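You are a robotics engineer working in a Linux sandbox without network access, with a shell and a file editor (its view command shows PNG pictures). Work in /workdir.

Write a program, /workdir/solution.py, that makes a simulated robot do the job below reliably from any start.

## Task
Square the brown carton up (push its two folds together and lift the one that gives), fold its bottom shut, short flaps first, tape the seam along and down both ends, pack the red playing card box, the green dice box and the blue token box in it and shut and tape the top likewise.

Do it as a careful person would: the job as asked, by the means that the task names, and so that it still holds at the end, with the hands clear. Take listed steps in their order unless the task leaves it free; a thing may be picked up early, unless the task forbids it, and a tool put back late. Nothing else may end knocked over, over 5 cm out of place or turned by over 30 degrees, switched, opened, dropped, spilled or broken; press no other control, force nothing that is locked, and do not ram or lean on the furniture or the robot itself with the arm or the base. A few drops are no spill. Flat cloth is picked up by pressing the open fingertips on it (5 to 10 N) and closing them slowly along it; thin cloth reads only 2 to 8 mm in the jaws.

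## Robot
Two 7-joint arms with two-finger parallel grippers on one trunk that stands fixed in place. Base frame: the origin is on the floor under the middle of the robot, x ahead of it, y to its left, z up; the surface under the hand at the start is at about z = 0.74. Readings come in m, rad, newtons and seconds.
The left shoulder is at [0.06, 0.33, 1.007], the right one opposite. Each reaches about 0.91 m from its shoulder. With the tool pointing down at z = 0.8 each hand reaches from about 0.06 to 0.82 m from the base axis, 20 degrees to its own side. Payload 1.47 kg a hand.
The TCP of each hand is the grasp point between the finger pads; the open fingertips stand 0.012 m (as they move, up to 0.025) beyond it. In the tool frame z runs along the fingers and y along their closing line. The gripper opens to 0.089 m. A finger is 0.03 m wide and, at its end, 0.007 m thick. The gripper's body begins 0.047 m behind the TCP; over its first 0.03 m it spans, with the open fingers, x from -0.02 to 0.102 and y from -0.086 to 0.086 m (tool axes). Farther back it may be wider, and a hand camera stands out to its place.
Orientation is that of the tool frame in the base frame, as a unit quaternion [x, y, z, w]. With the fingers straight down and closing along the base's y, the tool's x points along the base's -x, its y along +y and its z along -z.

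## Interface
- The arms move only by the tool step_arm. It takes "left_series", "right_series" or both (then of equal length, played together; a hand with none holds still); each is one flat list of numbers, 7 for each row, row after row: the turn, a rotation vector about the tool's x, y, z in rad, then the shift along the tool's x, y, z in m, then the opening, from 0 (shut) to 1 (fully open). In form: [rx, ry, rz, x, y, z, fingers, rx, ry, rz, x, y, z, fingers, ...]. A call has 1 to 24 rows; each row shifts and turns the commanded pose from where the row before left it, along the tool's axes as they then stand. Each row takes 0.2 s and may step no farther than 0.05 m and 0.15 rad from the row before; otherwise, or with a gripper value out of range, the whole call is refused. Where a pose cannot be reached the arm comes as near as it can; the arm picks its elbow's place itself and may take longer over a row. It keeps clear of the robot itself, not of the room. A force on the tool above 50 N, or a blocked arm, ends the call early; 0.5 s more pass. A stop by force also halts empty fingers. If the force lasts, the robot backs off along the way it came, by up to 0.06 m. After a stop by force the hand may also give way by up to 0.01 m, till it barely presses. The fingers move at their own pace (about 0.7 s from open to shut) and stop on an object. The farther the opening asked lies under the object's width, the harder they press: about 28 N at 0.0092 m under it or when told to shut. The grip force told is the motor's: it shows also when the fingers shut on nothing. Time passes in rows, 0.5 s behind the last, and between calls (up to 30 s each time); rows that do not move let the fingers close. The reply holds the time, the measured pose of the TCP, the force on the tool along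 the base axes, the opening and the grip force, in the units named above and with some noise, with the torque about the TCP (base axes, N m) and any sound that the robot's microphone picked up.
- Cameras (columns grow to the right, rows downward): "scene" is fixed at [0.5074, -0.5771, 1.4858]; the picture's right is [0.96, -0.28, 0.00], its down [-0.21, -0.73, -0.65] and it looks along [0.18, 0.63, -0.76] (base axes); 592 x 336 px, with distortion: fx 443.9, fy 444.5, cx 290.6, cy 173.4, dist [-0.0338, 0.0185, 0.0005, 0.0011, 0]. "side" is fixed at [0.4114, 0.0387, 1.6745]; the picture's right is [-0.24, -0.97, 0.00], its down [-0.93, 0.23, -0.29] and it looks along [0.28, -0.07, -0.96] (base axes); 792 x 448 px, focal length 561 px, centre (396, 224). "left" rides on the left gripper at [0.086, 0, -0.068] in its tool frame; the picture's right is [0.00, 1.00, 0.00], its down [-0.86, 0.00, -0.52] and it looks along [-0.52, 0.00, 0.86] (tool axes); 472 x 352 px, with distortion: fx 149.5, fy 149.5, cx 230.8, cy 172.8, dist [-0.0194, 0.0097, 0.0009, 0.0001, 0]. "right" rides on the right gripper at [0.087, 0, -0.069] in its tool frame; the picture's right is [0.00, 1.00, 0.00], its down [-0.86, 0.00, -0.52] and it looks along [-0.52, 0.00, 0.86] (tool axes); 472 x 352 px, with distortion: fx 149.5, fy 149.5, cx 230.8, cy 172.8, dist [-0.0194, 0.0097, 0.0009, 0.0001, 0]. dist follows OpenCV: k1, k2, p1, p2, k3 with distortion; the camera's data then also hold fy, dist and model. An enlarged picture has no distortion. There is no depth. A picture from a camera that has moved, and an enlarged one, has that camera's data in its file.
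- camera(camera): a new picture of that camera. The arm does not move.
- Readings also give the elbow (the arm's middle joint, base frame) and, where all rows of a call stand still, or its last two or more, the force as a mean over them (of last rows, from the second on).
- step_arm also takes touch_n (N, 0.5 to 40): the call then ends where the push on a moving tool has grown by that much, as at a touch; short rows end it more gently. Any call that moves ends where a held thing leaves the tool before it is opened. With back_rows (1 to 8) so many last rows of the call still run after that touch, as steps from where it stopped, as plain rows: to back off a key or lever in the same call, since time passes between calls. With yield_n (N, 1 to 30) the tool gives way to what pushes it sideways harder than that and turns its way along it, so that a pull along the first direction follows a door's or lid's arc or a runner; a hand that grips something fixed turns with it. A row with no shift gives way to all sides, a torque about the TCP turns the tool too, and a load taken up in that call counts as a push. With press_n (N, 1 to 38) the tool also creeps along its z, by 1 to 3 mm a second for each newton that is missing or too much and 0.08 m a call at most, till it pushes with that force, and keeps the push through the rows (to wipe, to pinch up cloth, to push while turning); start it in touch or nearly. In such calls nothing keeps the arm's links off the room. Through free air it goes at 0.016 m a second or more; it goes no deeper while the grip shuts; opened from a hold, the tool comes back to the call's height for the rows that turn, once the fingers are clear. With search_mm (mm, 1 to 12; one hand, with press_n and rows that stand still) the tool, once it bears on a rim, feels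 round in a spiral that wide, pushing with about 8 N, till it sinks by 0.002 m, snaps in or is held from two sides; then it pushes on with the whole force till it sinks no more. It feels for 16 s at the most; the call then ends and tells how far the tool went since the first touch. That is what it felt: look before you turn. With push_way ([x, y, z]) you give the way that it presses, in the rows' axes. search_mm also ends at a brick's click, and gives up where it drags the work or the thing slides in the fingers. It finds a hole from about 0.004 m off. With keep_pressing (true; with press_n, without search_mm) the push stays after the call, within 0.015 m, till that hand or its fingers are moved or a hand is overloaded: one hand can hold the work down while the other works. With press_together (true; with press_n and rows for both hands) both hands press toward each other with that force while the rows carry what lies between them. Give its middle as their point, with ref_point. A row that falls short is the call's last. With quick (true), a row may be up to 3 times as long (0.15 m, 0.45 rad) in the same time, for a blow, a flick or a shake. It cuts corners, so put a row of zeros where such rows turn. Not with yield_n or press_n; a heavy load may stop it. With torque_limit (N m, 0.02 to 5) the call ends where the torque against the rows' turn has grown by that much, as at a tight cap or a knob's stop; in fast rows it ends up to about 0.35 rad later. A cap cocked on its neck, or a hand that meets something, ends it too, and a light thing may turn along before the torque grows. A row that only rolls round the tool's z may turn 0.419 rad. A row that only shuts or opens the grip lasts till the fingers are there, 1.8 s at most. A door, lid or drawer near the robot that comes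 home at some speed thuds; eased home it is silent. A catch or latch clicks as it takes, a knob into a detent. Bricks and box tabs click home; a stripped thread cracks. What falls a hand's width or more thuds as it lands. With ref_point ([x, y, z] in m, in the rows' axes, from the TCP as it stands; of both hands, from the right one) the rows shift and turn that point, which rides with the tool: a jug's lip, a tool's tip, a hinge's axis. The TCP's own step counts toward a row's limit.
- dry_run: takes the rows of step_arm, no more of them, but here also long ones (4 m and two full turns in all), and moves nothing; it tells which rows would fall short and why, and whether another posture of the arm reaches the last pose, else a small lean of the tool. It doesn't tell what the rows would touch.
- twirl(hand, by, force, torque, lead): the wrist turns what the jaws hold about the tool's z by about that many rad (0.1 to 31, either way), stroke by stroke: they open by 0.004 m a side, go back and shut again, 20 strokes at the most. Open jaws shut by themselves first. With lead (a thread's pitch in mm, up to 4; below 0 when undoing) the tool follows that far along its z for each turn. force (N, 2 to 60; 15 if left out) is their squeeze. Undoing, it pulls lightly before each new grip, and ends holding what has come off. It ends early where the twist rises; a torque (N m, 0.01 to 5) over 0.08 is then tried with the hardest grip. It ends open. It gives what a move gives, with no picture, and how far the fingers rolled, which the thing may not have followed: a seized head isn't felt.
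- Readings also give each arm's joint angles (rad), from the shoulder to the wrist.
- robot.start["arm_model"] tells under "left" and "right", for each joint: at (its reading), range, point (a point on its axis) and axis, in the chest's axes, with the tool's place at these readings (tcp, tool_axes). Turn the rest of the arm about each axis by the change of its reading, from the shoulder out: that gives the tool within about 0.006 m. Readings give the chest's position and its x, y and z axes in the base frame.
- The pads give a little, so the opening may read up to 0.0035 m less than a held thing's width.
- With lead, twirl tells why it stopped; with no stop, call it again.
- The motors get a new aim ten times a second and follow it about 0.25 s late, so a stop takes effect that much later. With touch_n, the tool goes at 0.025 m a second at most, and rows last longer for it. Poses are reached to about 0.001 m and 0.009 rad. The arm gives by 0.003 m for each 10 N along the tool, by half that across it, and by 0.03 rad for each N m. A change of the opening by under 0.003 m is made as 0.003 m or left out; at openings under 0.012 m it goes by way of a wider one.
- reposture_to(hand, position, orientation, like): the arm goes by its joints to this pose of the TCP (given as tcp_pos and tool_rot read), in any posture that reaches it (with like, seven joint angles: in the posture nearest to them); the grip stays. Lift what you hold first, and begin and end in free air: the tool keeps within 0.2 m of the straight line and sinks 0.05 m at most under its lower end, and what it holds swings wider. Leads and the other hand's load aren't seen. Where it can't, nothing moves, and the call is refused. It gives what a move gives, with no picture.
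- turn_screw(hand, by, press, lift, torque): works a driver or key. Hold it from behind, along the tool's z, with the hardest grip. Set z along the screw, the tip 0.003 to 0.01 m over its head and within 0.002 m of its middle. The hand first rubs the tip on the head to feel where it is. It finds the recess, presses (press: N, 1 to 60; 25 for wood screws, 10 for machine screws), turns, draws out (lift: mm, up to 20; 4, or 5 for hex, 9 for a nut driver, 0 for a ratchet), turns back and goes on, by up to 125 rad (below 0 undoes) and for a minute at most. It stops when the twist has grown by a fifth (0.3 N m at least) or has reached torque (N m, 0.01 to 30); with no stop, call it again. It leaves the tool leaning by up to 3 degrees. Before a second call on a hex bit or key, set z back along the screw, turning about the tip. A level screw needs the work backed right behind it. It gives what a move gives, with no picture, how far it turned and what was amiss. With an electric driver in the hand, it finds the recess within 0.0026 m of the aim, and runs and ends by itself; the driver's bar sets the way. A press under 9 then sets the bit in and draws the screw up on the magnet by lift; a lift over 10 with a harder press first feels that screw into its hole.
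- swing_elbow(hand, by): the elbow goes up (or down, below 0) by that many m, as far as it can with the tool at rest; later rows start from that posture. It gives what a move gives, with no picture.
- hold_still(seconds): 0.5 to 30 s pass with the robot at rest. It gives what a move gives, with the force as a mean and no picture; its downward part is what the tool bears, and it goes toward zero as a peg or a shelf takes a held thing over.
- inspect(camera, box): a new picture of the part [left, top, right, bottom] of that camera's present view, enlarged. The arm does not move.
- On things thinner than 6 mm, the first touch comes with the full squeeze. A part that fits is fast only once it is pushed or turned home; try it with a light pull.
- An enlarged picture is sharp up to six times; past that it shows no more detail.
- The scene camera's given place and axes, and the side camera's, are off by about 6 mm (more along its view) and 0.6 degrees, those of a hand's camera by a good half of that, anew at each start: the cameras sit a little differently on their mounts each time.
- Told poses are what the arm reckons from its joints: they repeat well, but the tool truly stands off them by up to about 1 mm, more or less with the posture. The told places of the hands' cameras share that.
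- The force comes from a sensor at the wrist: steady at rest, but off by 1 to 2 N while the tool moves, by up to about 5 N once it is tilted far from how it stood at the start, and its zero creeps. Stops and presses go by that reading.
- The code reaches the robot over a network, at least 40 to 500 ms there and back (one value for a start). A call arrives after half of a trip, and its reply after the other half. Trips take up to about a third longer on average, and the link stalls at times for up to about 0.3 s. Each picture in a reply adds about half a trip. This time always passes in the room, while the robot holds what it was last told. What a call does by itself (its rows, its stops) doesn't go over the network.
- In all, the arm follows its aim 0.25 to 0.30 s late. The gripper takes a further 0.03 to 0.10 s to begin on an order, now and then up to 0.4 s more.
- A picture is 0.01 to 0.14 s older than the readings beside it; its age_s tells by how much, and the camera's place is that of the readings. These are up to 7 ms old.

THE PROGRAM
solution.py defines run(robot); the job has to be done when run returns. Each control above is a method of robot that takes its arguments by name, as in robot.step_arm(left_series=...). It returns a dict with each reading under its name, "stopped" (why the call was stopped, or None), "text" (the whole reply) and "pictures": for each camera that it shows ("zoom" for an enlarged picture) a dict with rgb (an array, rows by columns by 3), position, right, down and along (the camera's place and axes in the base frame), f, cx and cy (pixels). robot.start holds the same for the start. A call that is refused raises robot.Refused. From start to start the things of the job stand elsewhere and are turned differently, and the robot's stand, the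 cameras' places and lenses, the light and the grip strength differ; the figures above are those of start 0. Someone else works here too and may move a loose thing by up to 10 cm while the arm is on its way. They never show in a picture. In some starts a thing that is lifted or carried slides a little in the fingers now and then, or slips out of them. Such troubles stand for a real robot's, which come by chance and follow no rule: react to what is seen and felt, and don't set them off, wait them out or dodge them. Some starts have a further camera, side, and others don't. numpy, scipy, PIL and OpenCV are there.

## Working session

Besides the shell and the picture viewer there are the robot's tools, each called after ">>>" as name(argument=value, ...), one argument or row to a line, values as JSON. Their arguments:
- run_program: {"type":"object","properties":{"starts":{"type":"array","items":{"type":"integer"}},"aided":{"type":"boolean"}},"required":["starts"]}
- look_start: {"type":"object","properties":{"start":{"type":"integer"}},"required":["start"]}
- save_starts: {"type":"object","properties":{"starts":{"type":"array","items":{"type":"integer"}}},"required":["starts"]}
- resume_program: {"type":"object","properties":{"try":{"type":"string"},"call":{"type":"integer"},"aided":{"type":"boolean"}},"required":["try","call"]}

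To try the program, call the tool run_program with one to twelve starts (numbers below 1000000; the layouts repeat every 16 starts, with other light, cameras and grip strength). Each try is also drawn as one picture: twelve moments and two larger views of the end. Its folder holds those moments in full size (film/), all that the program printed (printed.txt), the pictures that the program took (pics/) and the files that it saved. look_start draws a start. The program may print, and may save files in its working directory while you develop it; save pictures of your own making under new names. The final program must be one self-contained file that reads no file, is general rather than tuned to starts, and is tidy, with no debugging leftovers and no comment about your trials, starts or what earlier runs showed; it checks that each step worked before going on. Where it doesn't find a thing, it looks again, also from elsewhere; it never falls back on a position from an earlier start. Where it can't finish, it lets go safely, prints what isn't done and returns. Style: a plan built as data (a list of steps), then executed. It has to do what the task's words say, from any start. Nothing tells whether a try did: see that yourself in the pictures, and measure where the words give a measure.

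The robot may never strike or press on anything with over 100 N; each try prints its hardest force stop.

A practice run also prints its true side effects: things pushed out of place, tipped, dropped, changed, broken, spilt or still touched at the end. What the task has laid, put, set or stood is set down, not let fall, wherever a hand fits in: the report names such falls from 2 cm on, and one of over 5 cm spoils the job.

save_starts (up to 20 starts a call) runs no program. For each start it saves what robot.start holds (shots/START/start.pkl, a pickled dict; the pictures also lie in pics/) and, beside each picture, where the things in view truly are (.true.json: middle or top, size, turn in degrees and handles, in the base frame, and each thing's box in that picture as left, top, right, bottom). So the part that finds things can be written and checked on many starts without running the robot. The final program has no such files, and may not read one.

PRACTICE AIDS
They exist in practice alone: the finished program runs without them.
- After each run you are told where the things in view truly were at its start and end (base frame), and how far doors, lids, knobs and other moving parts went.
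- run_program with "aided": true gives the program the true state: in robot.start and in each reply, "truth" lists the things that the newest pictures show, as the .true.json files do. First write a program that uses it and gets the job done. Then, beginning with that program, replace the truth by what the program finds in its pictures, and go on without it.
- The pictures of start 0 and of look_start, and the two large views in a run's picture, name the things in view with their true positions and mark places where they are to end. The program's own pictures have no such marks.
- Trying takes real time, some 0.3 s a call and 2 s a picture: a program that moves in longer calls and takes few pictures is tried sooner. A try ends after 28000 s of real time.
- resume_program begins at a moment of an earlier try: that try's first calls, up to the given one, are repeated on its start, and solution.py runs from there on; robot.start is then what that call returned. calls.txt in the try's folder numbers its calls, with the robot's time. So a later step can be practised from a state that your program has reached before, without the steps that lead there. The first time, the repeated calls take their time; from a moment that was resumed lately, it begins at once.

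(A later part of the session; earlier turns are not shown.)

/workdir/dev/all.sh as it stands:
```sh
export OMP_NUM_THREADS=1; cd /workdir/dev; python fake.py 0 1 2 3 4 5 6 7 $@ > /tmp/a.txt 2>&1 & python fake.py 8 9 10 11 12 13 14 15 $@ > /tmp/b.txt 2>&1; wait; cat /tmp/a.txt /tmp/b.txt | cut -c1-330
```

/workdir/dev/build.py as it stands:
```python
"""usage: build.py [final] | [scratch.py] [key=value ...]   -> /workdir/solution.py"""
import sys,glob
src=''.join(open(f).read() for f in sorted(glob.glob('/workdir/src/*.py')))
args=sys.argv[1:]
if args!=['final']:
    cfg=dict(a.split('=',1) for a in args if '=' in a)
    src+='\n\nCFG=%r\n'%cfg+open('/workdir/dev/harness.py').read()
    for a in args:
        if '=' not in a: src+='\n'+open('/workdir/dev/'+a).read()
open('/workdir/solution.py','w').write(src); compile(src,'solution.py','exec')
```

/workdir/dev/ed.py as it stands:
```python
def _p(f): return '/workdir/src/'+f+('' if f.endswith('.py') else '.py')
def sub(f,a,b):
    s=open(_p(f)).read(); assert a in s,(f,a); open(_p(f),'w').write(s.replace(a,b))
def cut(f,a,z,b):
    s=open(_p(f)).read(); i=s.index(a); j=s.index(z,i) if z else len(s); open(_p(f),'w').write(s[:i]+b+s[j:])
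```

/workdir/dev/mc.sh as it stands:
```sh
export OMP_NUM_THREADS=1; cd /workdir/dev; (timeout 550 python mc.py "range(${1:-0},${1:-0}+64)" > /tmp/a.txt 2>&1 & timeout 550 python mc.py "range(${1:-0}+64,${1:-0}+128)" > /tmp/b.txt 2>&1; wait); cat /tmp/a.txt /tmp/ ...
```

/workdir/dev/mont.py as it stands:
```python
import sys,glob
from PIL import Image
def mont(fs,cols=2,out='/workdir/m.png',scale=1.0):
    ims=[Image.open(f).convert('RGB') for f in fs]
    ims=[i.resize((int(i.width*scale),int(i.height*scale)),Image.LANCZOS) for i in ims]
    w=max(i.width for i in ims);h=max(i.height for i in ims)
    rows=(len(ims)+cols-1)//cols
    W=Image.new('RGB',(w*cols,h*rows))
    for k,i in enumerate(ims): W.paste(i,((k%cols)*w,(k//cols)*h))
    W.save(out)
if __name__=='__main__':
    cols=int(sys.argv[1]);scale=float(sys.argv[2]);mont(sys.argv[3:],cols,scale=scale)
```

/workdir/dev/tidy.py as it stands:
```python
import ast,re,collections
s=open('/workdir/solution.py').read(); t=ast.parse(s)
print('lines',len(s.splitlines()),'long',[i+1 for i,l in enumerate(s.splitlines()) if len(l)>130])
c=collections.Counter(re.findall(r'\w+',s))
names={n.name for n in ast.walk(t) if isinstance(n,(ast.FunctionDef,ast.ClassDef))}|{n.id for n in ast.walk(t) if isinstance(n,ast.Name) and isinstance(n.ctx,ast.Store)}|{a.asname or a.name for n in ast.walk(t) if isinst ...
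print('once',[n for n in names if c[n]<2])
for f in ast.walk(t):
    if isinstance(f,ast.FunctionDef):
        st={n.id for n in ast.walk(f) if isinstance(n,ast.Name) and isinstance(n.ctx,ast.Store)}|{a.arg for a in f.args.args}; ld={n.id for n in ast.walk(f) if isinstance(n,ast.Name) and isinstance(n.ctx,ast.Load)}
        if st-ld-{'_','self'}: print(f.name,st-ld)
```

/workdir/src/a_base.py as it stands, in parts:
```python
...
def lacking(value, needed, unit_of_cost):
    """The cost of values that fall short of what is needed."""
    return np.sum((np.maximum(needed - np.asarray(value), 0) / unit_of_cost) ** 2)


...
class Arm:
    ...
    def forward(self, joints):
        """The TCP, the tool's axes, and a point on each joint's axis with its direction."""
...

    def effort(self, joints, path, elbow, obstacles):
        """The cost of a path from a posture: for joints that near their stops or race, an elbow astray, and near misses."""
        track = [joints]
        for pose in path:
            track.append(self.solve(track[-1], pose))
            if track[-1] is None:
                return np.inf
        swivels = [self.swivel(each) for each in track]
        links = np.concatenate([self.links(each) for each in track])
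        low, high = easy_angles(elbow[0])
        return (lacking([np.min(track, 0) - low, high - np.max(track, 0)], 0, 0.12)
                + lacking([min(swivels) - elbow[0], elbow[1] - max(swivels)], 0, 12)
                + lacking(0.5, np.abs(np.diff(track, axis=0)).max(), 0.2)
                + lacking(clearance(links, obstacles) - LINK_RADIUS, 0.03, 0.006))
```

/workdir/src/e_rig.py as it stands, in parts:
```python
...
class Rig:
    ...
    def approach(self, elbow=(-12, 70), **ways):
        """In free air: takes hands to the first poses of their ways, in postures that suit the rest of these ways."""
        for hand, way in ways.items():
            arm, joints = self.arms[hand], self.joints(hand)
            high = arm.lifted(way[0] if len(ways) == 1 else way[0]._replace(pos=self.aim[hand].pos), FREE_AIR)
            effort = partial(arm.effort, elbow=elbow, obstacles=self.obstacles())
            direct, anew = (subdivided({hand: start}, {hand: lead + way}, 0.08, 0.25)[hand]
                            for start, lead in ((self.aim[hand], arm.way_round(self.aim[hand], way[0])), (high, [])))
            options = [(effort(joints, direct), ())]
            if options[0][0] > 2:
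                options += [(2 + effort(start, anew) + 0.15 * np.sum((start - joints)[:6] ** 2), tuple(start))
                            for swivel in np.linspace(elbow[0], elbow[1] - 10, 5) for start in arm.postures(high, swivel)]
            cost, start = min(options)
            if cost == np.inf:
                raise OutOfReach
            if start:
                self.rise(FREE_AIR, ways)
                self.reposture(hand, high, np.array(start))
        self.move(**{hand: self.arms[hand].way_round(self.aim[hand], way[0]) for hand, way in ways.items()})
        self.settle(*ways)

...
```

```bash
cd /workdir/dev; python - <<'E'
from ed import *
sub('a_base','''    def effort(self, joints''','''    def upheaval(self, joints, other):
        """The cost of going from one posture to another by the joints: for their turns, and for a hand that sinks on the way."""
        first, middle, last = (self.forward(each)[0][2] for each in np.linspace(joints, other, 3))
        return 2 + 0.15 * np.sum((other - joints)[:6] ** 2) + lacking(middle, min(first, last) - 0.05, 0.025)

    def effort(self, joints''')
sub('e_rig','(2 + effort(start, anew) + 0.15 * np.sum((start - joints)[:6] ** 2), tuple(start))','(arm.upheaval(joints, start) + effort(start, anew), tuple(start))')
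E
bash all.sh; NZ=6 bash mc.sh 128; python build.py final; python tidy.py
```

```text
L0 [  0.51  -0.18 -82.8 ] t651 rep 22 
L1 [  0.45  -0.21 -76.8 ] t648 rep 20 
L2 [  0.49  -0.15 -76.8 ] t653 rep 22 
L3 [  0.46  -0.28 -84.  ] t642 rep 15 
L4 [  0.46  -0.16 -74.4 ] t633 rep 20 13 set_doR gun 4
L5 [  0.46  -0.31 -88.8 ] t656 rep 16 16 pick_uR blue 7
L6 [  0.46  -0.27 -84.  ] t657 rep 15 
L7 [  0.45  -0.28 -84.  ] t717 rep 19 4 squareL green 7 | 15 pick_uR green 5
L8 [  0.49  -0.27 -87.6 ] t648 rep 12 
L9 [  0.49  -0.22 -84.  ] t655 rep 20 10 repostR guncarton 32
L10 [  0.47  -0.26 -84.  ] t653 rep 12 
L11 [  0.46  -0.25 -81.6 ] t660 rep 19 
L12 [  0.46  -0.21 -78.  ] t646 rep 19 10 repostR guncarton 33 | 14 riseL arms 18
L13 [  0.45  -0.24 -79.2 ] t664 rep 20 13 set_doR gun 5
L14 [  0.45  -0.21 -76.8 ] t632 rep 17 
L15 [  0.51  -0.18 -84.  ] t694 rep 34 
done 102s
235 L11 on flaps [  0.58  -0.56 362.12] tape0:withdraw_gun right [ 1.2 -1.2 -1.   2.2 -1.   1.  -3.1]
done 100s
lines 2400 long []
once []
```

```bash
cd /workdir; cp solution.py dev/solution_105.py; rm -rf dev/src_105; cp -r src dev/src_105
```

```text
(no output)
```

>>> run_program(
  starts=[131,132,133,134,139,140,142,143],
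)

```text
start 131: the program ran to its end; ended at 912 s after 446 calls; force stops 0; side effects: none; picture: runs/105_start131/film.png
truly, at the start (base frame, m): brown carton middle [0.447, -0.315, 0.742], turned -99.0 degrees; red playing card box middle [0.49, -0.076, 0.75], turned -160.0 degrees; brown carton inside top [0.408, -0.308, 0.813], turned -99.0 degrees; green dice box middle [0.712, -0.181, 0.758], turned 62.0 degrees; blue token box middle [0.642, -0.091, 0.756], turned -127.0 degrees; brown carton back bottom flap middle [0.344, -0.439, 0.751], turned to 0.0 degrees (shut 90.0, open 0.0); brown carton right bottom flap middle [0.343, -0.47, 0.744], turned to -0.0 degrees (shut 90.0, open 0.0); brown carton back wall middle [0.424, -0.453, 0.751], turned to 178.0 degrees (shut 90.0, open 0.0); brown carton right wall middle [0.42, -0.482, 0.744], turned to 2.0 degrees (shut 90.0, open 0.0); brown carton back top flap middle [0.505, -0.466, 0.751], turned to 0.0 degrees (shut 90.0, open 0.0); brown carton right top flap middle [0.496, -0.495, 0.744], turned to -0.0 degrees (shut 90.0, open 0.0); brown carton front bottom flap middle [0.367, -0.301, 0.742], turned to 0.0 degrees (shut 90.0, open 0.0); brown carton left bottom flap middle [0.376, -0.272, 0.748], turned to 0.0 degrees (shut 90.0, open 0.0); brown carton left wall middle [0.452, -0.285, 0.748], turned to 2.0 degrees (shut 90.0, open 0.0); brown carton front top flap middle [0.528, -0.328, 0.742], turned to 0.0 degrees (shut 90.0, open 0.0); brown carton left top flap middle [0.529, -0.297, 0.748], turned to 0.0 degrees (shut 90.0, open 0.0)
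truly, at the end (base frame, m): brown carton middle [0.534, -0.265, 0.787], turned -76.0 degrees; red playing card box middle [0.463, -0.281, 0.753], turned 104.0 degrees; brown carton inside top [0.464, -0.283, 0.748], turned -76.0 degrees; green dice box middle [0.427, -0.29, 0.781], turned -76.0 degrees; blue token box middle [0.495, -0.274, 0.779], turned 104.0 degrees; brown carton right top flap middle [0.481, -0.344, 0.829], turned to 90.0 degrees (shut 90.0, open 0.0); brown carton left top flap middle [0.446, -0.217, 0.829], turned to 90.0 degrees (shut 90.0, open 0.0); brown carton front top flap middle [0.499, -0.274, 0.833], turned to 90.3 degrees (shut 90.0, open 0.0); brown carton back top flap middle [0.428, -0.287, 0.833], turned to 90.3 degrees (shut 90.0, open 0.0); brown carton right wall middle [0.489, -0.379, 0.787], turned to 92.1 degrees (shut 90.0, open 0.0); brown carton left wall middle [0.438, -0.182, 0.787], turned to 92.1 degrees (shut 90.0, open 0.0); brown carton back wall middle [0.393, -0.296, 0.787], turned to 87.9 degrees (shut 90.0, open 0.0); brown carton left bottom flap middle [0.446, -0.217, 0.745], turned to 89.7 degrees (shut 90.0, open 0.0); brown carton front bottom flap middle [0.499, -0.274, 0.742], turned to 90.0 degrees (shut 90.0, open 0.0); brown carton back bottom flap middle [0.428, -0.287, 0.742], turned to 90.0 degrees (shut 90.0, open 0.0); red tape gun middle [0.499, -0.682, 0.769], turned -21.0 degrees
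truly, parts that move: brown carton back bottom flap turns from 90 (shut) to 0 (open) degrees: 0 at the start, 0 to 90.3 on the way, 90 at the end; brown carton right bottom flap turns from 90 (shut) to 0 (open) degrees: -0 at the start, -0 to 168.8 on the way, 89.7 at the end; brown carton back wall turns from 90 (shut) to 0 (open) degrees: 178 at the start, 45 to 178 on the way, 87.9 at the end; brown carton right wall turns from 90 (shut) to 0 (open) degrees: 2 at the start, 2 to 135 on the way, 92.1 at the end; brown carton back top flap turns from 90 (shut) to 0 (open) degrees: 0 at the start, -99.9 to 90.4 on the way, 90.3 at the end; brown carton right top flap turns from 90 (shut) to 0 (open) degrees: -0 at the start, -0 to 167.3 on the way, 90 at the end; brown carton front bottom flap turns from 90 (shut) to 0 (open) degrees: 0 at the start, 0 to 90.4 on the way, 90 at the end; brown carton left bottom flap turns from 90 (shut) to 0 (open) degrees: 0 at the start, 0 to 165.4 on the way, 89.7 at the end
take the tape gun: the tape gun is not between the fingers
The carton is packed and taped.

start 132: the program ran to its end; ended at 767 s after 429 calls; force stops 0; side effects: none; picture: runs/105_start132/film.png
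truly, at the start (base frame, m): brown carton middle [0.502, -0.102, 0.742], turned -89.0 degrees; red playing card box middle [0.506, 0.102, 0.75], turned -150.0 degrees; brown carton inside top [0.462, -0.102, 0.813], turned -89.0 degrees; green dice box middle [0.649, 0.081, 0.758], turned -76.0 degrees; blue token box middle [0.764, 0.019, 0.756], turned -145.0 degrees; brown carton back wall middle [0.503, -0.242, 0.751], turned to 178.0 degrees (shut 90.0, open 0.0); brown carton back bottom flap middle [0.422, -0.243, 0.751], turned to 0.0 degrees (shut 90.0, open 0.0); brown carton back top flap middle [0.585, -0.241, 0.751], turned to 0.0 degrees (shut 90.0, open 0.0); brown carton front bottom flap middle [0.42, -0.103, 0.742], turned to 0.0 degrees (shut 90.0, open 0.0); red tape gun middle [0.535, -0.432, 0.769], turned 11.0 degrees; brown carton left wall middle [0.501, -0.072, 0.748], turned to 2.0 degrees (shut 90.0, open 0.0); brown carton left bottom flap middle [0.424, -0.073, 0.748], turned to 0.0 degrees (shut 90.0, open 0.0); brown carton front top flap middle [0.583, -0.101, 0.742], turned to 0.0 degrees (shut 90.0, open 0.0); brown carton left top flap middle [0.579, -0.071, 0.748], turned to 0.0 degrees (shut 90.0, open 0.0); leaflet middle [0.818, -0.299, 0.873], turned -88.0 degrees
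truly, at the end (base frame, m): brown carton middle [0.531, -0.132, 0.787], turned -67.0 degrees; red playing card box middle [0.464, -0.16, 0.754], turned -67.0 degrees; brown carton inside top [0.465, -0.16, 0.748], turned -67.0 degrees; green dice box middle [0.429, -0.175, 0.782], turned 113.0 degrees; blue token box middle [0.494, -0.146, 0.779], turned -67.0 degrees; brown carton right top flap middle [0.49, -0.22, 0.829], turned to 90.0 degrees (shut 90.0, open 0.0); brown carton left top flap middle [0.438, -0.099, 0.829], turned to 90.0 degrees (shut 90.0, open 0.0); brown carton back top flap middle [0.43, -0.172, 0.833], turned to 90.3 degrees (shut 90.0, open 0.0); brown carton front top flap middle [0.498, -0.146, 0.833], turned to 90.3 degrees (shut 90.0, open 0.0); brown carton right wall middle [0.504, -0.253, 0.787], turned to 90.9 degrees (shut 90.0, open 0.0); brown carton left wall middle [0.424, -0.066, 0.787], turned to 90.9 degrees (shut 90.0, open 0.0); brown carton back wall middle [0.397, -0.186, 0.787], turned to 89.1 degrees (shut 90.0, open 0.0); red tape gun middle [0.536, -0.431, 0.769], turned 11.0 degrees; brown carton left bottom flap middle [0.438, -0.099, 0.745], turned to 89.7 degrees (shut 90.0, open 0.0); brown carton back bottom flap middle [0.43, -0.172, 0.742], turned to 90.0 degrees (shut 90.0, open 0.0); brown carton front bottom flap middle [0.498, -0.146, 0.742], turned to 90.0 degrees (shut 90.0, open 0.0)
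truly, parts that move: brown carton back wall turns from 90 (shut) to 0 (open) degrees: 178 at the start, 45 to 178 on the way, 89.1 at the end; brown carton back bottom flap turns from 90 (shut) to 0 (open) degrees: 0 at the start, 0 to 90.4 on the way, 90 at the end; brown carton back top flap turns from 90 (shut) to 0 (open) degrees: 0 at the start, -99.6 to 90.4 on the way, 90.3 at the end; brown carton front bottom flap turns from 90 (shut) to 0 (open) degrees: 0 at the start, 0 to 90.4 on the way, 90 at the end; brown carton left wall turns from 90 (shut) to 0 (open) degrees: 2 at the start, 2 to 135 on the way, 90.9 at the end; brown carton left bottom flap turns from 90 (shut) to 0 (open) degrees: 0 at the start, 0 to 165.8 on the way, 89.7 at the end; brown carton front top flap turns from 90 (shut) to 0 (open) degrees: 0 at the start, -103.4 to 90.3 on the way, 90.3 at the end; brown carton left top flap turns from 90 (shut) to 0 (open) degrees: 0 at the start, 0 to 165.6 on the way, 90 at the end
The carton is packed and taped.

start 133: the program ran to its end; ended at 800 s after 436 calls; force stops 0; side effects: none; picture: runs/105_start133/film.png
truly, at the start (base frame, m): brown carton middle [0.526, -0.354, 0.742], turned -139.0 degrees; red playing card box middle [0.519, -0.109, 0.75], turned -139.0 degrees; brown carton inside top [0.5, -0.324, 0.813], turned -139.0 degrees; green dice box middle [0.617, -0.168, 0.758], turned 142.0 degrees; blue token box middle [0.71, -0.186, 0.756], turned 94.0 degrees; brown carton back top flap middle [0.474, -0.508, 0.751], turned to 0.0 degrees (shut 90.0, open 0.0); brown carton back wall middle [0.421, -0.446, 0.751], turned to 178.0 degrees (shut 90.0, open 0.0); brown carton right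 wall middle [0.398, -0.466, 0.744], turned to 2.0 degrees (shut 90.0, open 0.0); brown carton back bottom flap middle [0.367, -0.385, 0.751], turned to 0.0 degrees (shut 90.0, open 0.0); brown carton right bottom flap middle [0.347, -0.408, 0.744], turned to -0.0 degrees (shut 90.0, open 0.0); red tape gun middle [0.488, -0.652, 0.769], turned 1.0 degrees; brown carton front top flap middle [0.58, -0.416, 0.742], turned to 0.0 degrees (shut 90.0, open 0.0); brown carton left top flap middle [0.6, -0.393, 0.748], turned to 0.0 degrees (shut 90.0, open 0.0); brown carton left wall middle [0.549, -0.335, 0.748], turned to 2.0 degrees (shut 90.0, open 0.0); brown carton front bottom flap middle [0.473, -0.293, 0.742], turned to 0.0 degrees (shut 90.0, open 0.0); brown carton left bottom flap middle [0.498, -0.276, 0.748], turned to 0.0 degrees (shut 90.0, open 0.0)
truly, at the end (base frame, m): brown carton middle [0.54, -0.308, 0.787], turned -82.0 degrees; red playing card box middle [0.47, -0.316, 0.753], turned 98.0 degrees; brown carton inside top [0.469, -0.319, 0.748], turned -82.0 degrees; green dice box middle [0.431, -0.321, 0.781], turned 98.0 degrees; blue token box middle [0.5, -0.311, 0.779], turned 98.0 degrees; brown carton right top flap middle [0.479, -0.382, 0.829], turned to 90.0 degrees (shut 90.0, open 0.0); brown carton left top flap middle [0.458, -0.251, 0.829], turned to 90.0 degrees (shut 90.0, open 0.0); brown carton front top flap middle [0.505, -0.313, 0.833], turned to 90.3 degrees (shut 90.0, open 0.0); brown carton back top flap middle [0.432, -0.319, 0.833], turned to 90.3 degrees (shut 90.0, open 0.0); brown carton right wall middle [0.483, -0.417, 0.787], turned to 91.7 degrees (shut 90.0, open 0.0); brown carton left wall middle [0.454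, -0.216, 0.787], turned to 91.7 degrees (shut 90.0, open 0.0); brown carton back wall middle [0.397, -0.324, 0.787], turned to 88.3 degrees (shut 90.0, open 0.0); brown carton right bottom flap middle [0.479, -0.382, 0.745], turned to 89.7 degrees (shut 90.0, open 0.0); brown carton left bottom flap middle [0.458, -0.251, 0.745], turned to 89.7 degrees (shut 90.0, open 0.0); red tape gun middle [0.49, -0.654, 0.769], turned 1.0 degrees; brown carton front bottom flap middle [0.505, -0.313, 0.742], turned to 90.0 degrees (shut 90.0, open 0.0)
truly, parts that move: brown carton back top flap turns from 90 (shut) to 0 (open) degrees: 0 at the start, -99.3 to 90.4 on the way, 90.3 at the end; brown carton back wall turns from 90 (shut) to 0 (open) degrees: 178 at the start, 45 to 178 on the way, 88.3 at the end; brown carton right wall turns from 90 (shut) to 0 (open) degrees: 2 at the start, 2 to 135 on the way, 91.7 at the end; brown carton back bottom flap turns from 90 (shut) to 0 (open) degrees: 0 at the start, 0 to 90.3 on the way, 90 at the end; brown carton right bottom flap turns from 90 (shut) to 0 (open) degrees: -0 at the start, -0 to 166.7 on the way, 89.7 at the end; brown carton front top flap turns from 90 (shut) to 0 (open) degrees: 0 at the start, -104.3 to 90.3 on the way, 90.3 at the end; brown carton left top flap turns from 90 (shut) to 0 (open) degrees: 0 at the start, 0 to 168.9 on the way, 90 at the end; brown carton left wall turns from 90 (shut) to 0 (open) degrees: 2 at the start, 2 to 135 on the way, 91.7 at the end
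The carton is packed and taped.

start 134: the program ran to its end; ended at 820 s after 425 calls; force stops 0; side effects: none; picture: runs/105_start134/film.png
truly, at the start (base frame, m): brown carton middle [0.464, -0.304, 0.742], turned -119.0 degrees; red playing card box middle [0.38, -0.046, 0.75], turned -79.0 degrees; brown carton inside top [0.429, -0.285, 0.813], turned -119.0 degrees; green dice box middle [0.524, -0.08, 0.758], turned -114.0 degrees; blue token box middle [0.695, -0.055, 0.756], turned 115.0 degrees; brown carton back top flap middle [0.468, -0.466, 0.751], turned to 0.0 degrees (shut 90.0, open 0.0); brown carton back wall middle [0.397, -0.427, 0.751], turned to 178.0 degrees (shut 90.0, open 0.0); brown carton right top flap middle [0.45, -0.491, 0.744], turned to -0.0 degrees (shut 90.0, open 0.0); brown carton right wall middle [0.382, -0.454, 0.744], turned to 2.0 degrees (shut 90.0, open 0.0); brown carton back bottom flap middle [0.325, -0.388, 0.751], turned to 0.0 degrees (shut 90.0, open 0.0); brown carton right bottom flap middle [0.314, -0.416, 0.744], turned to -0.0 degrees (shut 90.0, open 0.0); red tape gun middle [0.53, -0.634, 0.769], turned 13.0 degrees; brown carton front top flap middle [0.535, -0.343, 0.742], turned to 0.0 degrees (shut 90.0, open 0.0); brown carton left top flap middle [0.546, -0.315, 0.748], turned to 0.0 degrees (shut 90.0, open 0.0); brown carton left wall middle [0.478, -0.278, 0.748], turned to 2.0 degrees (shut 90.0, open 0.0); brown carton left bottom flap middle [0.411, -0.241, 0.748], turned to 0.0 degrees (shut 90.0, open 0.0)
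truly, at the end (base frame, m): brown carton middle [0.527, -0.26, 0.787], turned -77.0 degrees; red playing card box middle [0.465, -0.273, 0.753], turned 104.0 degrees; brown carton inside top [0.458, -0.277, 0.748], turned -77.0 degrees; green dice box middle [0.417, -0.283, 0.781], turned -167.0 degrees; blue token box middle [0.489, -0.268, 0.779], turned 103.0 degrees; brown carton right top flap middle [0.473, -0.34, 0.829], turned to 90.0 degrees (shut 90.0, open 0.0); brown carton left top flap middle [0.442, -0.212, 0.829], turned to 90.0 degrees (shut 90.0, open 0.0); brown carton front top flap middle [0.493, -0.269, 0.833], turned to 90.3 degrees (shut 90.0, open 0.0); brown carton back top flap middle [0.422, -0.283, 0.833], turned to 90.3 degrees (shut 90.0, open 0.0); brown carton right wall middle [0.481, -0.375, 0.787], turned to 90.8 degrees (shut 90.0, open 0.0); brown carton left wall middle [0.434, -0.177, 0.787], turned to 90.8 degrees (shut 90.0, open 0.0); brown carton back wall middle [0.387, -0.291, 0.787], turned to 89.2 degrees (shut 90.0, open 0.0); brown carton left bottom flap middle [0.442, -0.212, 0.745], turned to 89.7 degrees (shut 90.0, open 0.0); brown carton front bottom flap middle [0.493, -0.269, 0.742], turned to 90.0 degrees (shut 90.0, open 0.0); brown carton back bottom flap middle [0.422, -0.283, 0.742], turned to 90.0 degrees (shut 90.0, open 0.0); red tape gun middle [0.531, -0.634, 0.769], turned 13.0 degrees
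truly, parts that move: brown carton back top flap turns from 90 (shut) to 0 (open) degrees: 0 at the start, -98.8 to 90.4 on the way, 90.3 at the end; brown carton back wall turns from 90 (shut) to 0 (open) degrees: 178 at the start, 45.1 to 178 on the way, 89.2 at the end; brown carton right top flap turns from 90 (shut) to 0 (open) degrees: -0 at the start, -0 to 162.6 on the way, 90 at the end; brown carton right wall turns from 90 (shut) to 0 (open) degrees: 2 at the start, 2 to 134.9 on the way, 90.8 at the end; brown carton back bottom flap turns from 90 (shut) to 0 (open) degrees: 0 at the start, 0 to 90.3 on the way, 90 at the end; brown carton right bottom flap turns from 90 (shut) to 0 (open) degrees: -0 at the start, -0 to 164 on the way, 89.7 at the end; brown carton front top flap turns from 90 (shut) to 0 (open) degrees: 0 at the start, -103.2 to 90.3 on the way, 90.3 at the end; brown carton left top flap turns from 90 (shut) to 0 (open) degrees: 0 at the start, 0 to 165 on the way, 90 at the end
The carton is packed and taped.

start 139: the program ran to its end; ended at 1069 s after 523 calls; force stops 0; side effects: none; picture: runs/105_start139/film.png
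truly, at the start (base frame, m): red playing card box middle [0.428, -0.037, 0.75], turned 155.0 degrees; brown carton inside top [0.642, -0.154, 0.813], turned -91.0 degrees; green dice box middle [0.652, 0.015, 0.758], turned 151.0 degrees; blue token box middle [0.779, 0.001, 0.756], turned -75.0 degrees; brown carton back bottom flap middle [0.597, -0.293, 0.751], turned to 0.0 degrees (shut 90.0, open 0.0); brown carton back wall middle [0.679, -0.295, 0.751], turned to 178.0 degrees (shut 90.0, open 0.0); red tape gun middle [0.563, -0.543, 0.769], turned -4.0 degrees; brown carton front bottom flap middle [0.6, -0.153, 0.742], turned to 0.0 degrees (shut 90.0, open 0.0); brown carton left bottom flap middle [0.604, -0.123, 0.748], turned to 0.0 degrees (shut 90.0, open 0.0); brown carton back top flap middle [0.76, -0.296, 0.751], turned to 0.0 degrees (shut 90.0, open 0.0); brown carton left wall middle [0.682, -0.125, 0.748], turned to 2.0 degrees (shut 90.0, open 0.0); brown carton front top flap middle [0.763, -0.156, 0.742], turned to 0.0 degrees (shut 90.0, open 0.0); brown carton left top flap middle [0.759, -0.126, 0.748], turned to 0.0 degrees (shut 90.0, open 0.0)
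truly, at the end (base frame, m): brown carton middle [0.533, -0.239, 0.787], turned -75.0 degrees; red playing card box middle [0.464, -0.254, 0.753], turned 104.0 degrees; brown carton inside top [0.464, -0.257, 0.748], turned -75.0 degrees; green dice box middle [0.427, -0.266, 0.781], turned -165.0 degrees; blue token box middle [0.493, -0.25, 0.779], turned -74.0 degrees; brown carton right top flap middle [0.481, -0.32, 0.829], turned to 90.0 degrees (shut 90.0, open 0.0); brown carton left top flap middle [0.446, -0.192, 0.829], turned to 90.0 degrees (shut 90.0, open 0.0); brown carton front top flap middle [0.498, -0.248, 0.833], turned to 90.3 degrees (shut 90.0, open 0.0); brown carton back top flap middle [0.428, -0.264, 0.833], turned to 90.3 degrees (shut 90.0, open 0.0); brown carton right wall middle [0.489, -0.354, 0.787], turned to 91.1 degrees (shut 90.0, open 0.0); brown carton left wall middle [0.437, -0.157, 0.787], turned to 91.1 degrees (shut 90.0, open 0.0); brown carton back wall middle [0.393, -0.273, 0.787], turned to 88.9 degrees (shut 90.0, open 0.0); brown carton left bottom flap middle [0.446, -0.192, 0.745], turned to 89.7 degrees (shut 90.0, open 0.0); red tape gun middle [0.571, -0.544, 0.769], turned -5.0 degrees; brown carton front bottom flap middle [0.498, -0.248, 0.742], turned to 90.0 degrees (shut 90.0, open 0.0); brown carton back bottom flap middle [0.428, -0.264, 0.742], turned to 90.0 degrees (shut 90.0, open 0.0)
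truly, parts that move: brown carton back bottom flap turns from 90 (shut) to 0 (open) degrees: 0 at the start, 0 to 90.3 on the way, 90 at the end; brown carton back wall turns from 90 (shut) to 0 (open) degrees: 178 at the start, 45.2 to 178 on the way, 88.9 at the end; brown carton front bottom flap turns from 90 (shut) to 0 (open) degrees: 0 at the start, 0 to 90.4 on the way, 90 at the end; brown carton left bottom flap turns from 90 (shut) to 0 (open) degrees: 0 at the start, 0 to 165.7 on the way, 89.7 at the end; brown carton back top flap turns from 90 (shut) to 0 (open) degrees: 0 at the start, -102.6 to 90.4 on the way, 90.3 at the end; brown carton left wall turns from 90 (shut) to 0 (open) degrees: 2 at the start, 2 to 134.8 on the way, 91.1 at the end; brown carton front top flap turns from 90 (shut) to 0 (open) degrees: 0 at the start, -104.3 to 90.3 on the way, 90.3 at the end; brown carton left top flap turns from 90 (shut) to 0 (open) degrees: 0 at the start, 0 to 169 on the way, 90 at the end
tape the bottom: the tape gun has slid in the fingers
tape the bottom: the tape gun has slid in the fingers
tape the top: the tape gun has slid in the fingers
The carton is packed and taped.

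start 140: the program ran to its end; ended at 876 s after 429 calls; force stops 0; side effects: none; picture: runs/105_start140/film.png
truly, at the start (base frame, m): brown carton middle [0.565, -0.1, 0.742], turned -63.0 degrees; red playing card box middle [0.437, 0.129, 0.75], turned 11.0 degrees; brown carton inside top [0.53, -0.119, 0.813], turned -63.0 degrees; green dice box middle [0.557, 0.087, 0.758], turned 60.0 degrees; blue token box middle [0.654, 0.13, 0.756], turned -141.0 degrees; brown carton left bottom flap middle [0.482, -0.109, 0.748], turned to 0.0 degrees (shut 90.0, open 0.0); brown carton front bottom flap middle [0.493, -0.138, 0.742], turned to 0.0 degrees (shut 90.0, open 0.0); brown carton left wall middle [0.551, -0.074, 0.748], turned to 2.0 degrees (shut 90.0, open 0.0); brown carton back bottom flap middle [0.557, -0.262, 0.751], turned to 0.0 degrees (shut 90.0, open 0.0); brown carton back wall middle [0.629, -0.225, 0.751], turned to 178.0 degrees (shut 90.0, open 0.0); brown carton left top flap middle [0.62, -0.038, 0.748], turned to 0.0 degrees (shut 90.0, open 0.0); brown carton front top flap middle [0.637, -0.063, 0.742], turned to 0.0 degrees (shut 90.0, open 0.0); brown carton back top flap middle [0.702, -0.187, 0.751], turned to 0.0 degrees (shut 90.0, open 0.0)
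truly, at the end (base frame, m): brown carton middle [0.537, -0.179, 0.787], turned -72.0 degrees; red playing card box middle [0.468, -0.2, 0.753], turned -72.0 degrees; brown carton inside top [0.469, -0.202, 0.748], turned -72.0 degrees; green dice box middle [0.432, -0.212, 0.781], turned -162.0 degrees; blue token box middle [0.5, -0.19, 0.779], turned -72.0 degrees; brown carton right top flap middle [0.49, -0.262, 0.829], turned to 90.0 degrees (shut 90.0, open 0.0); brown carton left top flap middle [0.446, -0.137, 0.829], turned to 90.0 degrees (shut 90.0, open 0.0); brown carton front top flap middle [0.503, -0.19, 0.833], turned to 90.3 degrees (shut 90.0, open 0.0); brown carton back top flap middle [0.433, -0.208, 0.833], turned to 90.3 degrees (shut 90.0, open 0.0); brown carton right wall middle [0.5, -0.296, 0.787], turned to 92.1 degrees (shut 90.0, open 0.0); brown carton left wall middle [0.436, -0.103, 0.787], turned to 92.1 degrees (shut 90.0, open 0.0); brown carton back wall middle [0.399, -0.219, 0.787], turned to 87.9 degrees (shut 90.0, open 0.0); brown carton left bottom flap middle [0.446, -0.137, 0.745], turned to 89.7 degrees (shut 90.0, open 0.0); red tape gun middle [0.66, -0.417, 0.769], turned -2.0 degrees; brown carton front bottom flap middle [0.503, -0.19, 0.742], turned to 90.0 degrees (shut 90.0, open 0.0); brown carton back bottom flap middle [0.433, -0.208, 0.742], turned to 90.0 degrees (shut 90.0, open 0.0)
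truly, parts that move: brown carton left bottom flap turns from 90 (shut) to 0 (open) degrees: 0 at the start, 0 to 165.7 on the way, 89.7 at the end; brown carton front bottom flap turns from 90 (shut) to 0 (open) degrees: 0 at the start, 0 to 90.4 on the way, 90 at the end; brown carton left wall turns from 90 (shut) to 0 (open) degrees: 2 at the start, 2 to 135 on the way, 92.1 at the end; brown carton back bottom flap turns from 90 (shut) to 0 (open) degrees: 0 at the start, 0 to 90.3 on the way, 90 at the end; brown carton back wall turns from 90 (shut) to 0 (open) degrees: 178 at the start, 45 to 178 on the way, 87.9 at the end; brown carton left top flap turns from 90 (shut) to 0 (open) degrees: 0 at the start, 0 to 166.4 on the way, 90 at the end; brown carton front top flap turns from 90 (shut) to 0 (open) degrees: 0 at the start, -102.7 to 90.4 on the way, 90.3 at the end; brown carton back top flap turns from 90 (shut) to 0 (open) degrees: 0 at the start, -103.4 to 90.4 on the way, 90.3 at the end
The carton is packed and taped.

start 142: the program ran to its end; ended at 791 s after 421 calls; force stops 0; side effects: none; picture: runs/105_start142/film.png
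truly, at the start (base frame, m): brown carton middle [0.485, -0.122, 0.742], turned -60.0 degrees; red playing card box middle [0.495, 0.088, 0.75], turned 79.0 degrees; brown carton inside top [0.451, -0.141, 0.813], turned -60.0 degrees; green dice box middle [0.609, 0.093, 0.758], turned -105.0 degrees; blue token box middle [0.709, 0.042, 0.756], turned 151.0 degrees; brown carton back bottom flap middle [0.484, -0.283, 0.751], turned to 0.0 degrees (shut 90.0, open 0.0); brown carton back wall middle [0.555, -0.243, 0.751], turned to 178.0 degrees (shut 90.0, open 0.0); brown carton back top flap middle [0.625, -0.203, 0.751], turned to 0.0 degrees (shut 90.0, open 0.0); brown carton front bottom flap middle [0.415, -0.162, 0.742], turned to 0.0 degrees (shut 90.0, open 0.0); brown carton left bottom flap middle [0.403, -0.134, 0.748], turned to 0.0 degrees (shut 90.0, open 0.0); brown carton left wall middle [0.47, -0.095, 0.748], turned to 2.0 degrees (shut 90.0, open 0.0); brown carton front top flap middle [0.556, -0.081, 0.742], turned to 0.0 degrees (shut 90.0, open 0.0); brown carton left top flap middle [0.537, -0.057, 0.748], turned to 0.0 degrees (shut 90.0, open 0.0); red tape gun middle [0.568, -0.526, 0.769], turned -6.0 degrees; leaflet middle [0.864, -0.238, 0.873], turned -97.0 degrees
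truly, at the end (base frame, m): brown carton middle [0.522, -0.184, 0.787], turned -71.0 degrees; red playing card box middle [0.454, -0.206, 0.754], turned 109.0 degrees; brown carton inside top [0.454, -0.208, 0.748], turned -71.0 degrees; green dice box middle [0.417, -0.219, 0.782], turned 19.0 degrees; blue token box middle [0.484, -0.196, 0.779], turned 110.0 degrees; brown carton right top flap middle [0.476, -0.269, 0.829], turned to 90.1 degrees (shut 90.0, open 0.0); brown carton left top flap middle [0.431, -0.144, 0.829], turned to 90.1 degrees (shut 90.0, open 0.0); brown carton front top flap middle [0.488, -0.196, 0.833], turned to 90.3 degrees (shut 90.0, open 0.0); brown carton back top flap middle [0.419, -0.217, 0.833], turned to 90.3 degrees (shut 90.0, open 0.0); brown carton right wall middle [0.487, -0.303, 0.787], turned to 90.9 degrees (shut 90.0, open 0.0); brown carton left wall middle [0.42, -0.111, 0.787], turned to 90.9 degrees (shut 90.0, open 0.0); brown carton back wall middle [0.385, -0.229, 0.787], turned to 89.1 degrees (shut 90.0, open 0.0); brown carton left bottom flap middle [0.431, -0.144, 0.745], turned to 89.7 degrees (shut 90.0, open 0.0); red tape gun middle [0.569, -0.527, 0.769], turned -7.0 degrees; brown carton front bottom flap middle [0.488, -0.196, 0.742], turned to 90.0 degrees (shut 90.0, open 0.0); brown carton back bottom flap middle [0.419, -0.217, 0.742], turned to 90.0 degrees (shut 90.0, open 0.0)
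truly, parts that move: brown carton back bottom flap turns from 90 (shut) to 0 (open) degrees: 0 at the start, 0 to 90.4 on the way, 90 at the end; brown carton back wall turns from 90 (shut) to 0 (open) degrees: 178 at the start, 45 to 178 on the way, 89.1 at the end; brown carton back top flap turns from 90 (shut) to 0 (open) degrees: 0 at the start, -102.2 to 90.4 on the way, 90.3 at the end; brown carton front bottom flap turns from 90 (shut) to 0 (open) degrees: 0 at the start, 0 to 90.4 on the way, 90 at the end; brown carton left bottom flap turns from 90 (shut) to 0 (open) degrees: 0 at the start, 0 to 166 on the way, 89.7 at the end; brown carton left wall turns from 90 (shut) to 0 (open) degrees: 2 at the start, 2 to 135 on the way, 90.9 at the end; brown carton front top flap turns from 90 (shut) to 0 (open) degrees: 0 at the start, -102.9 to 90.4 on the way, 90.3 at the end; brown carton left top flap turns from 90 (shut) to 0 (open) degrees: 0 at the start, 0 to 165.4 on the way, 90.1 at the end
The carton is packed and taped.

start 143: the program ran to its end; ended at 858 s after 436 calls; force stops 0; side effects: none; picture: runs/105_start143/film.png
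truly, at the start (base frame, m): brown carton middle [0.652, -0.109, 0.742], turned -75.0 degrees; red playing card box middle [0.536, 0.126, 0.75], turned 7.0 degrees; brown carton inside top [0.614, -0.12, 0.813], turned -75.0 degrees; green dice box middle [0.484, 0.013, 0.758], turned -42.0 degrees; blue token box middle [0.668, 0.133, 0.756], turned 62.0 degrees; brown carton left bottom flap middle [0.57, -0.101, 0.748], turned to 0.0 degrees (shut 90.0, open 0.0); brown carton front bottom flap middle [0.574, -0.131, 0.742], turned to 0.1 degrees (shut 90.0, open 0.0); brown carton back bottom flap middle [0.611, -0.266, 0.751], turned to 0.0 degrees (shut 90.0, open 0.0); brown carton left wall middle [0.644, -0.08, 0.748], turned to 2.0 degrees (shut 90.0, open 0.0); brown carton back wall middle [0.69, -0.244, 0.751], turned to 178.0 degrees (shut 90.0, open 0.0); brown carton left top flap middle [0.719, -0.06, 0.748], turned to 0.0 degrees (shut 90.0, open 0.0)
truly, at the end (base frame, m): brown carton middle [0.588, -0.172, 0.787], turned -77.0 degrees; red playing card box middle [0.515, -0.186, 0.753], turned -78.0 degrees; brown carton inside top [0.518, -0.187, 0.748], turned -77.0 degrees; green dice box middle [0.48, -0.196, 0.781], turned 103.0 degrees; blue token box middle [0.547, -0.179, 0.779], turned 103.0 degrees; brown carton right top flap middle [0.533, -0.25, 0.829], turned to 90.1 degrees (shut 90.0, open 0.0); brown carton left top flap middle [0.502, -0.121, 0.829], turned to 90.1 degrees (shut 90.0, open 0.0); brown carton front top flap middle [0.553, -0.179, 0.833], turned to 90.3 degrees (shut 90.0, open 0.0); brown carton back top flap middle [0.481, -0.191, 0.833], turned to 90.3 degrees (shut 90.0, open 0.0); brown carton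 right wall middle [0.539, -0.285, 0.787], turned to 91.6 degrees (shut 90.0, open 0.0); brown carton left wall middle [0.495, -0.086, 0.787], turned to 91.6 degrees (shut 90.0, open 0.0); brown carton back wall middle [0.447, -0.199, 0.787], turned to 88.4 degrees (shut 90.0, open 0.0); red tape gun middle [0.633, -0.437, 0.769], turned -16.0 degrees; brown carton left bottom flap middle [0.502, -0.121, 0.745], turned to 89.7 degrees (shut 90.0, open 0.0); brown carton front bottom flap middle [0.553, -0.179, 0.742], turned to 90.0 degrees (shut 90.0, open 0.0); brown carton back bottom flap middle [0.481, -0.191, 0.742], turned to 90.0 degrees (shut 90.0, open 0.0)
truly, parts that move: brown carton left bottom flap turns from 90 (shut) to 0 (open) degrees: 0 at the start, 0 to 165.3 on the way, 89.7 at the end; brown carton front bottom flap turns from 90 (shut) to 0 (open) degrees: 0.1 at the start, 0.1 to 90.4 on the way, 90 at the end; brown carton back bottom flap turns from 90 (shut) to 0 (open) degrees: 0 at the start, 0 to 90.4 on the way, 90 at the end; brown carton left wall turns from 90 (shut) to 0 (open) degrees: 2 at the start, 2 to 134.8 on the way, 91.6 at the end; brown carton back wall turns from 90 (shut) to 0 (open) degrees: 178 at the start, 45.2 to 178 on the way, 88.4 at the end; brown carton left top flap turns from 90 (shut) to 0 (open) degrees: 0 at the start, 0 to 166.5 on the way, 90.1 at the end; brown carton front top flap turns from 90 (shut) to 0 (open) degrees: 0 at the start, -102.1 to 90.4 on the way, 90.3 at the end; brown carton back top flap turns from 90 (shut) to 0 (open) degrees: -0.1 at the start, -100.5 to 90.4 on the way, 90.3 at the end
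The carton is packed and taped.
```

```bash
cd /workdir; cmp solution.py dev/solution_105.py && echo same; ls runs | tail -10; cd dev; cat seams.py; python seams.py 105 0.48
```

```text
same
104_start130
104_start135
105_start131
105_start132
105_start133
105_start134
105_start139
105_start140
105_start142
105_start143
"""seams.py RUNNO -> m.png: per start the program's last look at the bottom seam (2 pictures) and the top seam (2 pictures)"""
import sys,glob,re
from mont import mont
out=[]
for d in sorted(glob.glob('/workdir/runs/%s_*'%sys.argv[1]),key=lambda d:int(d.split('start')[1])):
    calls=[l.split() for l in open(d+'/calls.txt')]; pics=sorted(glob.glob(d+'/pics/*zoom.png'),key=lambda f:int(re.findall(r'(\d+)_zoom',f)[0]))
    k=run=0; ends=[]
    for c in calls+[['0','0','s','x']]:
        if c[3]=='inspect': k+=1; run+=1; t=float(c[1])
        else:
            if run==4 and t>230: ends.append((k,t))
            run=0
    print(d.split('/')[-1],k,len(pics),ends)
    for k,_ in (ends[0],ends[-1]): out+=pics[k-2:k]
mont(out,4,scale=float(sys.argv[2]) if len(sys.argv)>2 else .5)
105_start131 117 117 [(63, 430.9), (117, 910.7)]
105_start132 114 114 [(60, 353.4), (114, 765.8)]
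105_start133 119 119 [(64, 373.4), (119, 798.1)]
105_start134 113 113 [(59, 373.5), (113, 817.6)]
105_start139 135 135 [(75, 543.6), (135, 1066.7)]
105_start140 113 113 [(59, 409.4), (113, 874.0)]
105_start142 114 114 [(60, 370.8), (114, 789.6)]
105_start143 112 112 [(58, 400.6), (112, 856.4)]
```

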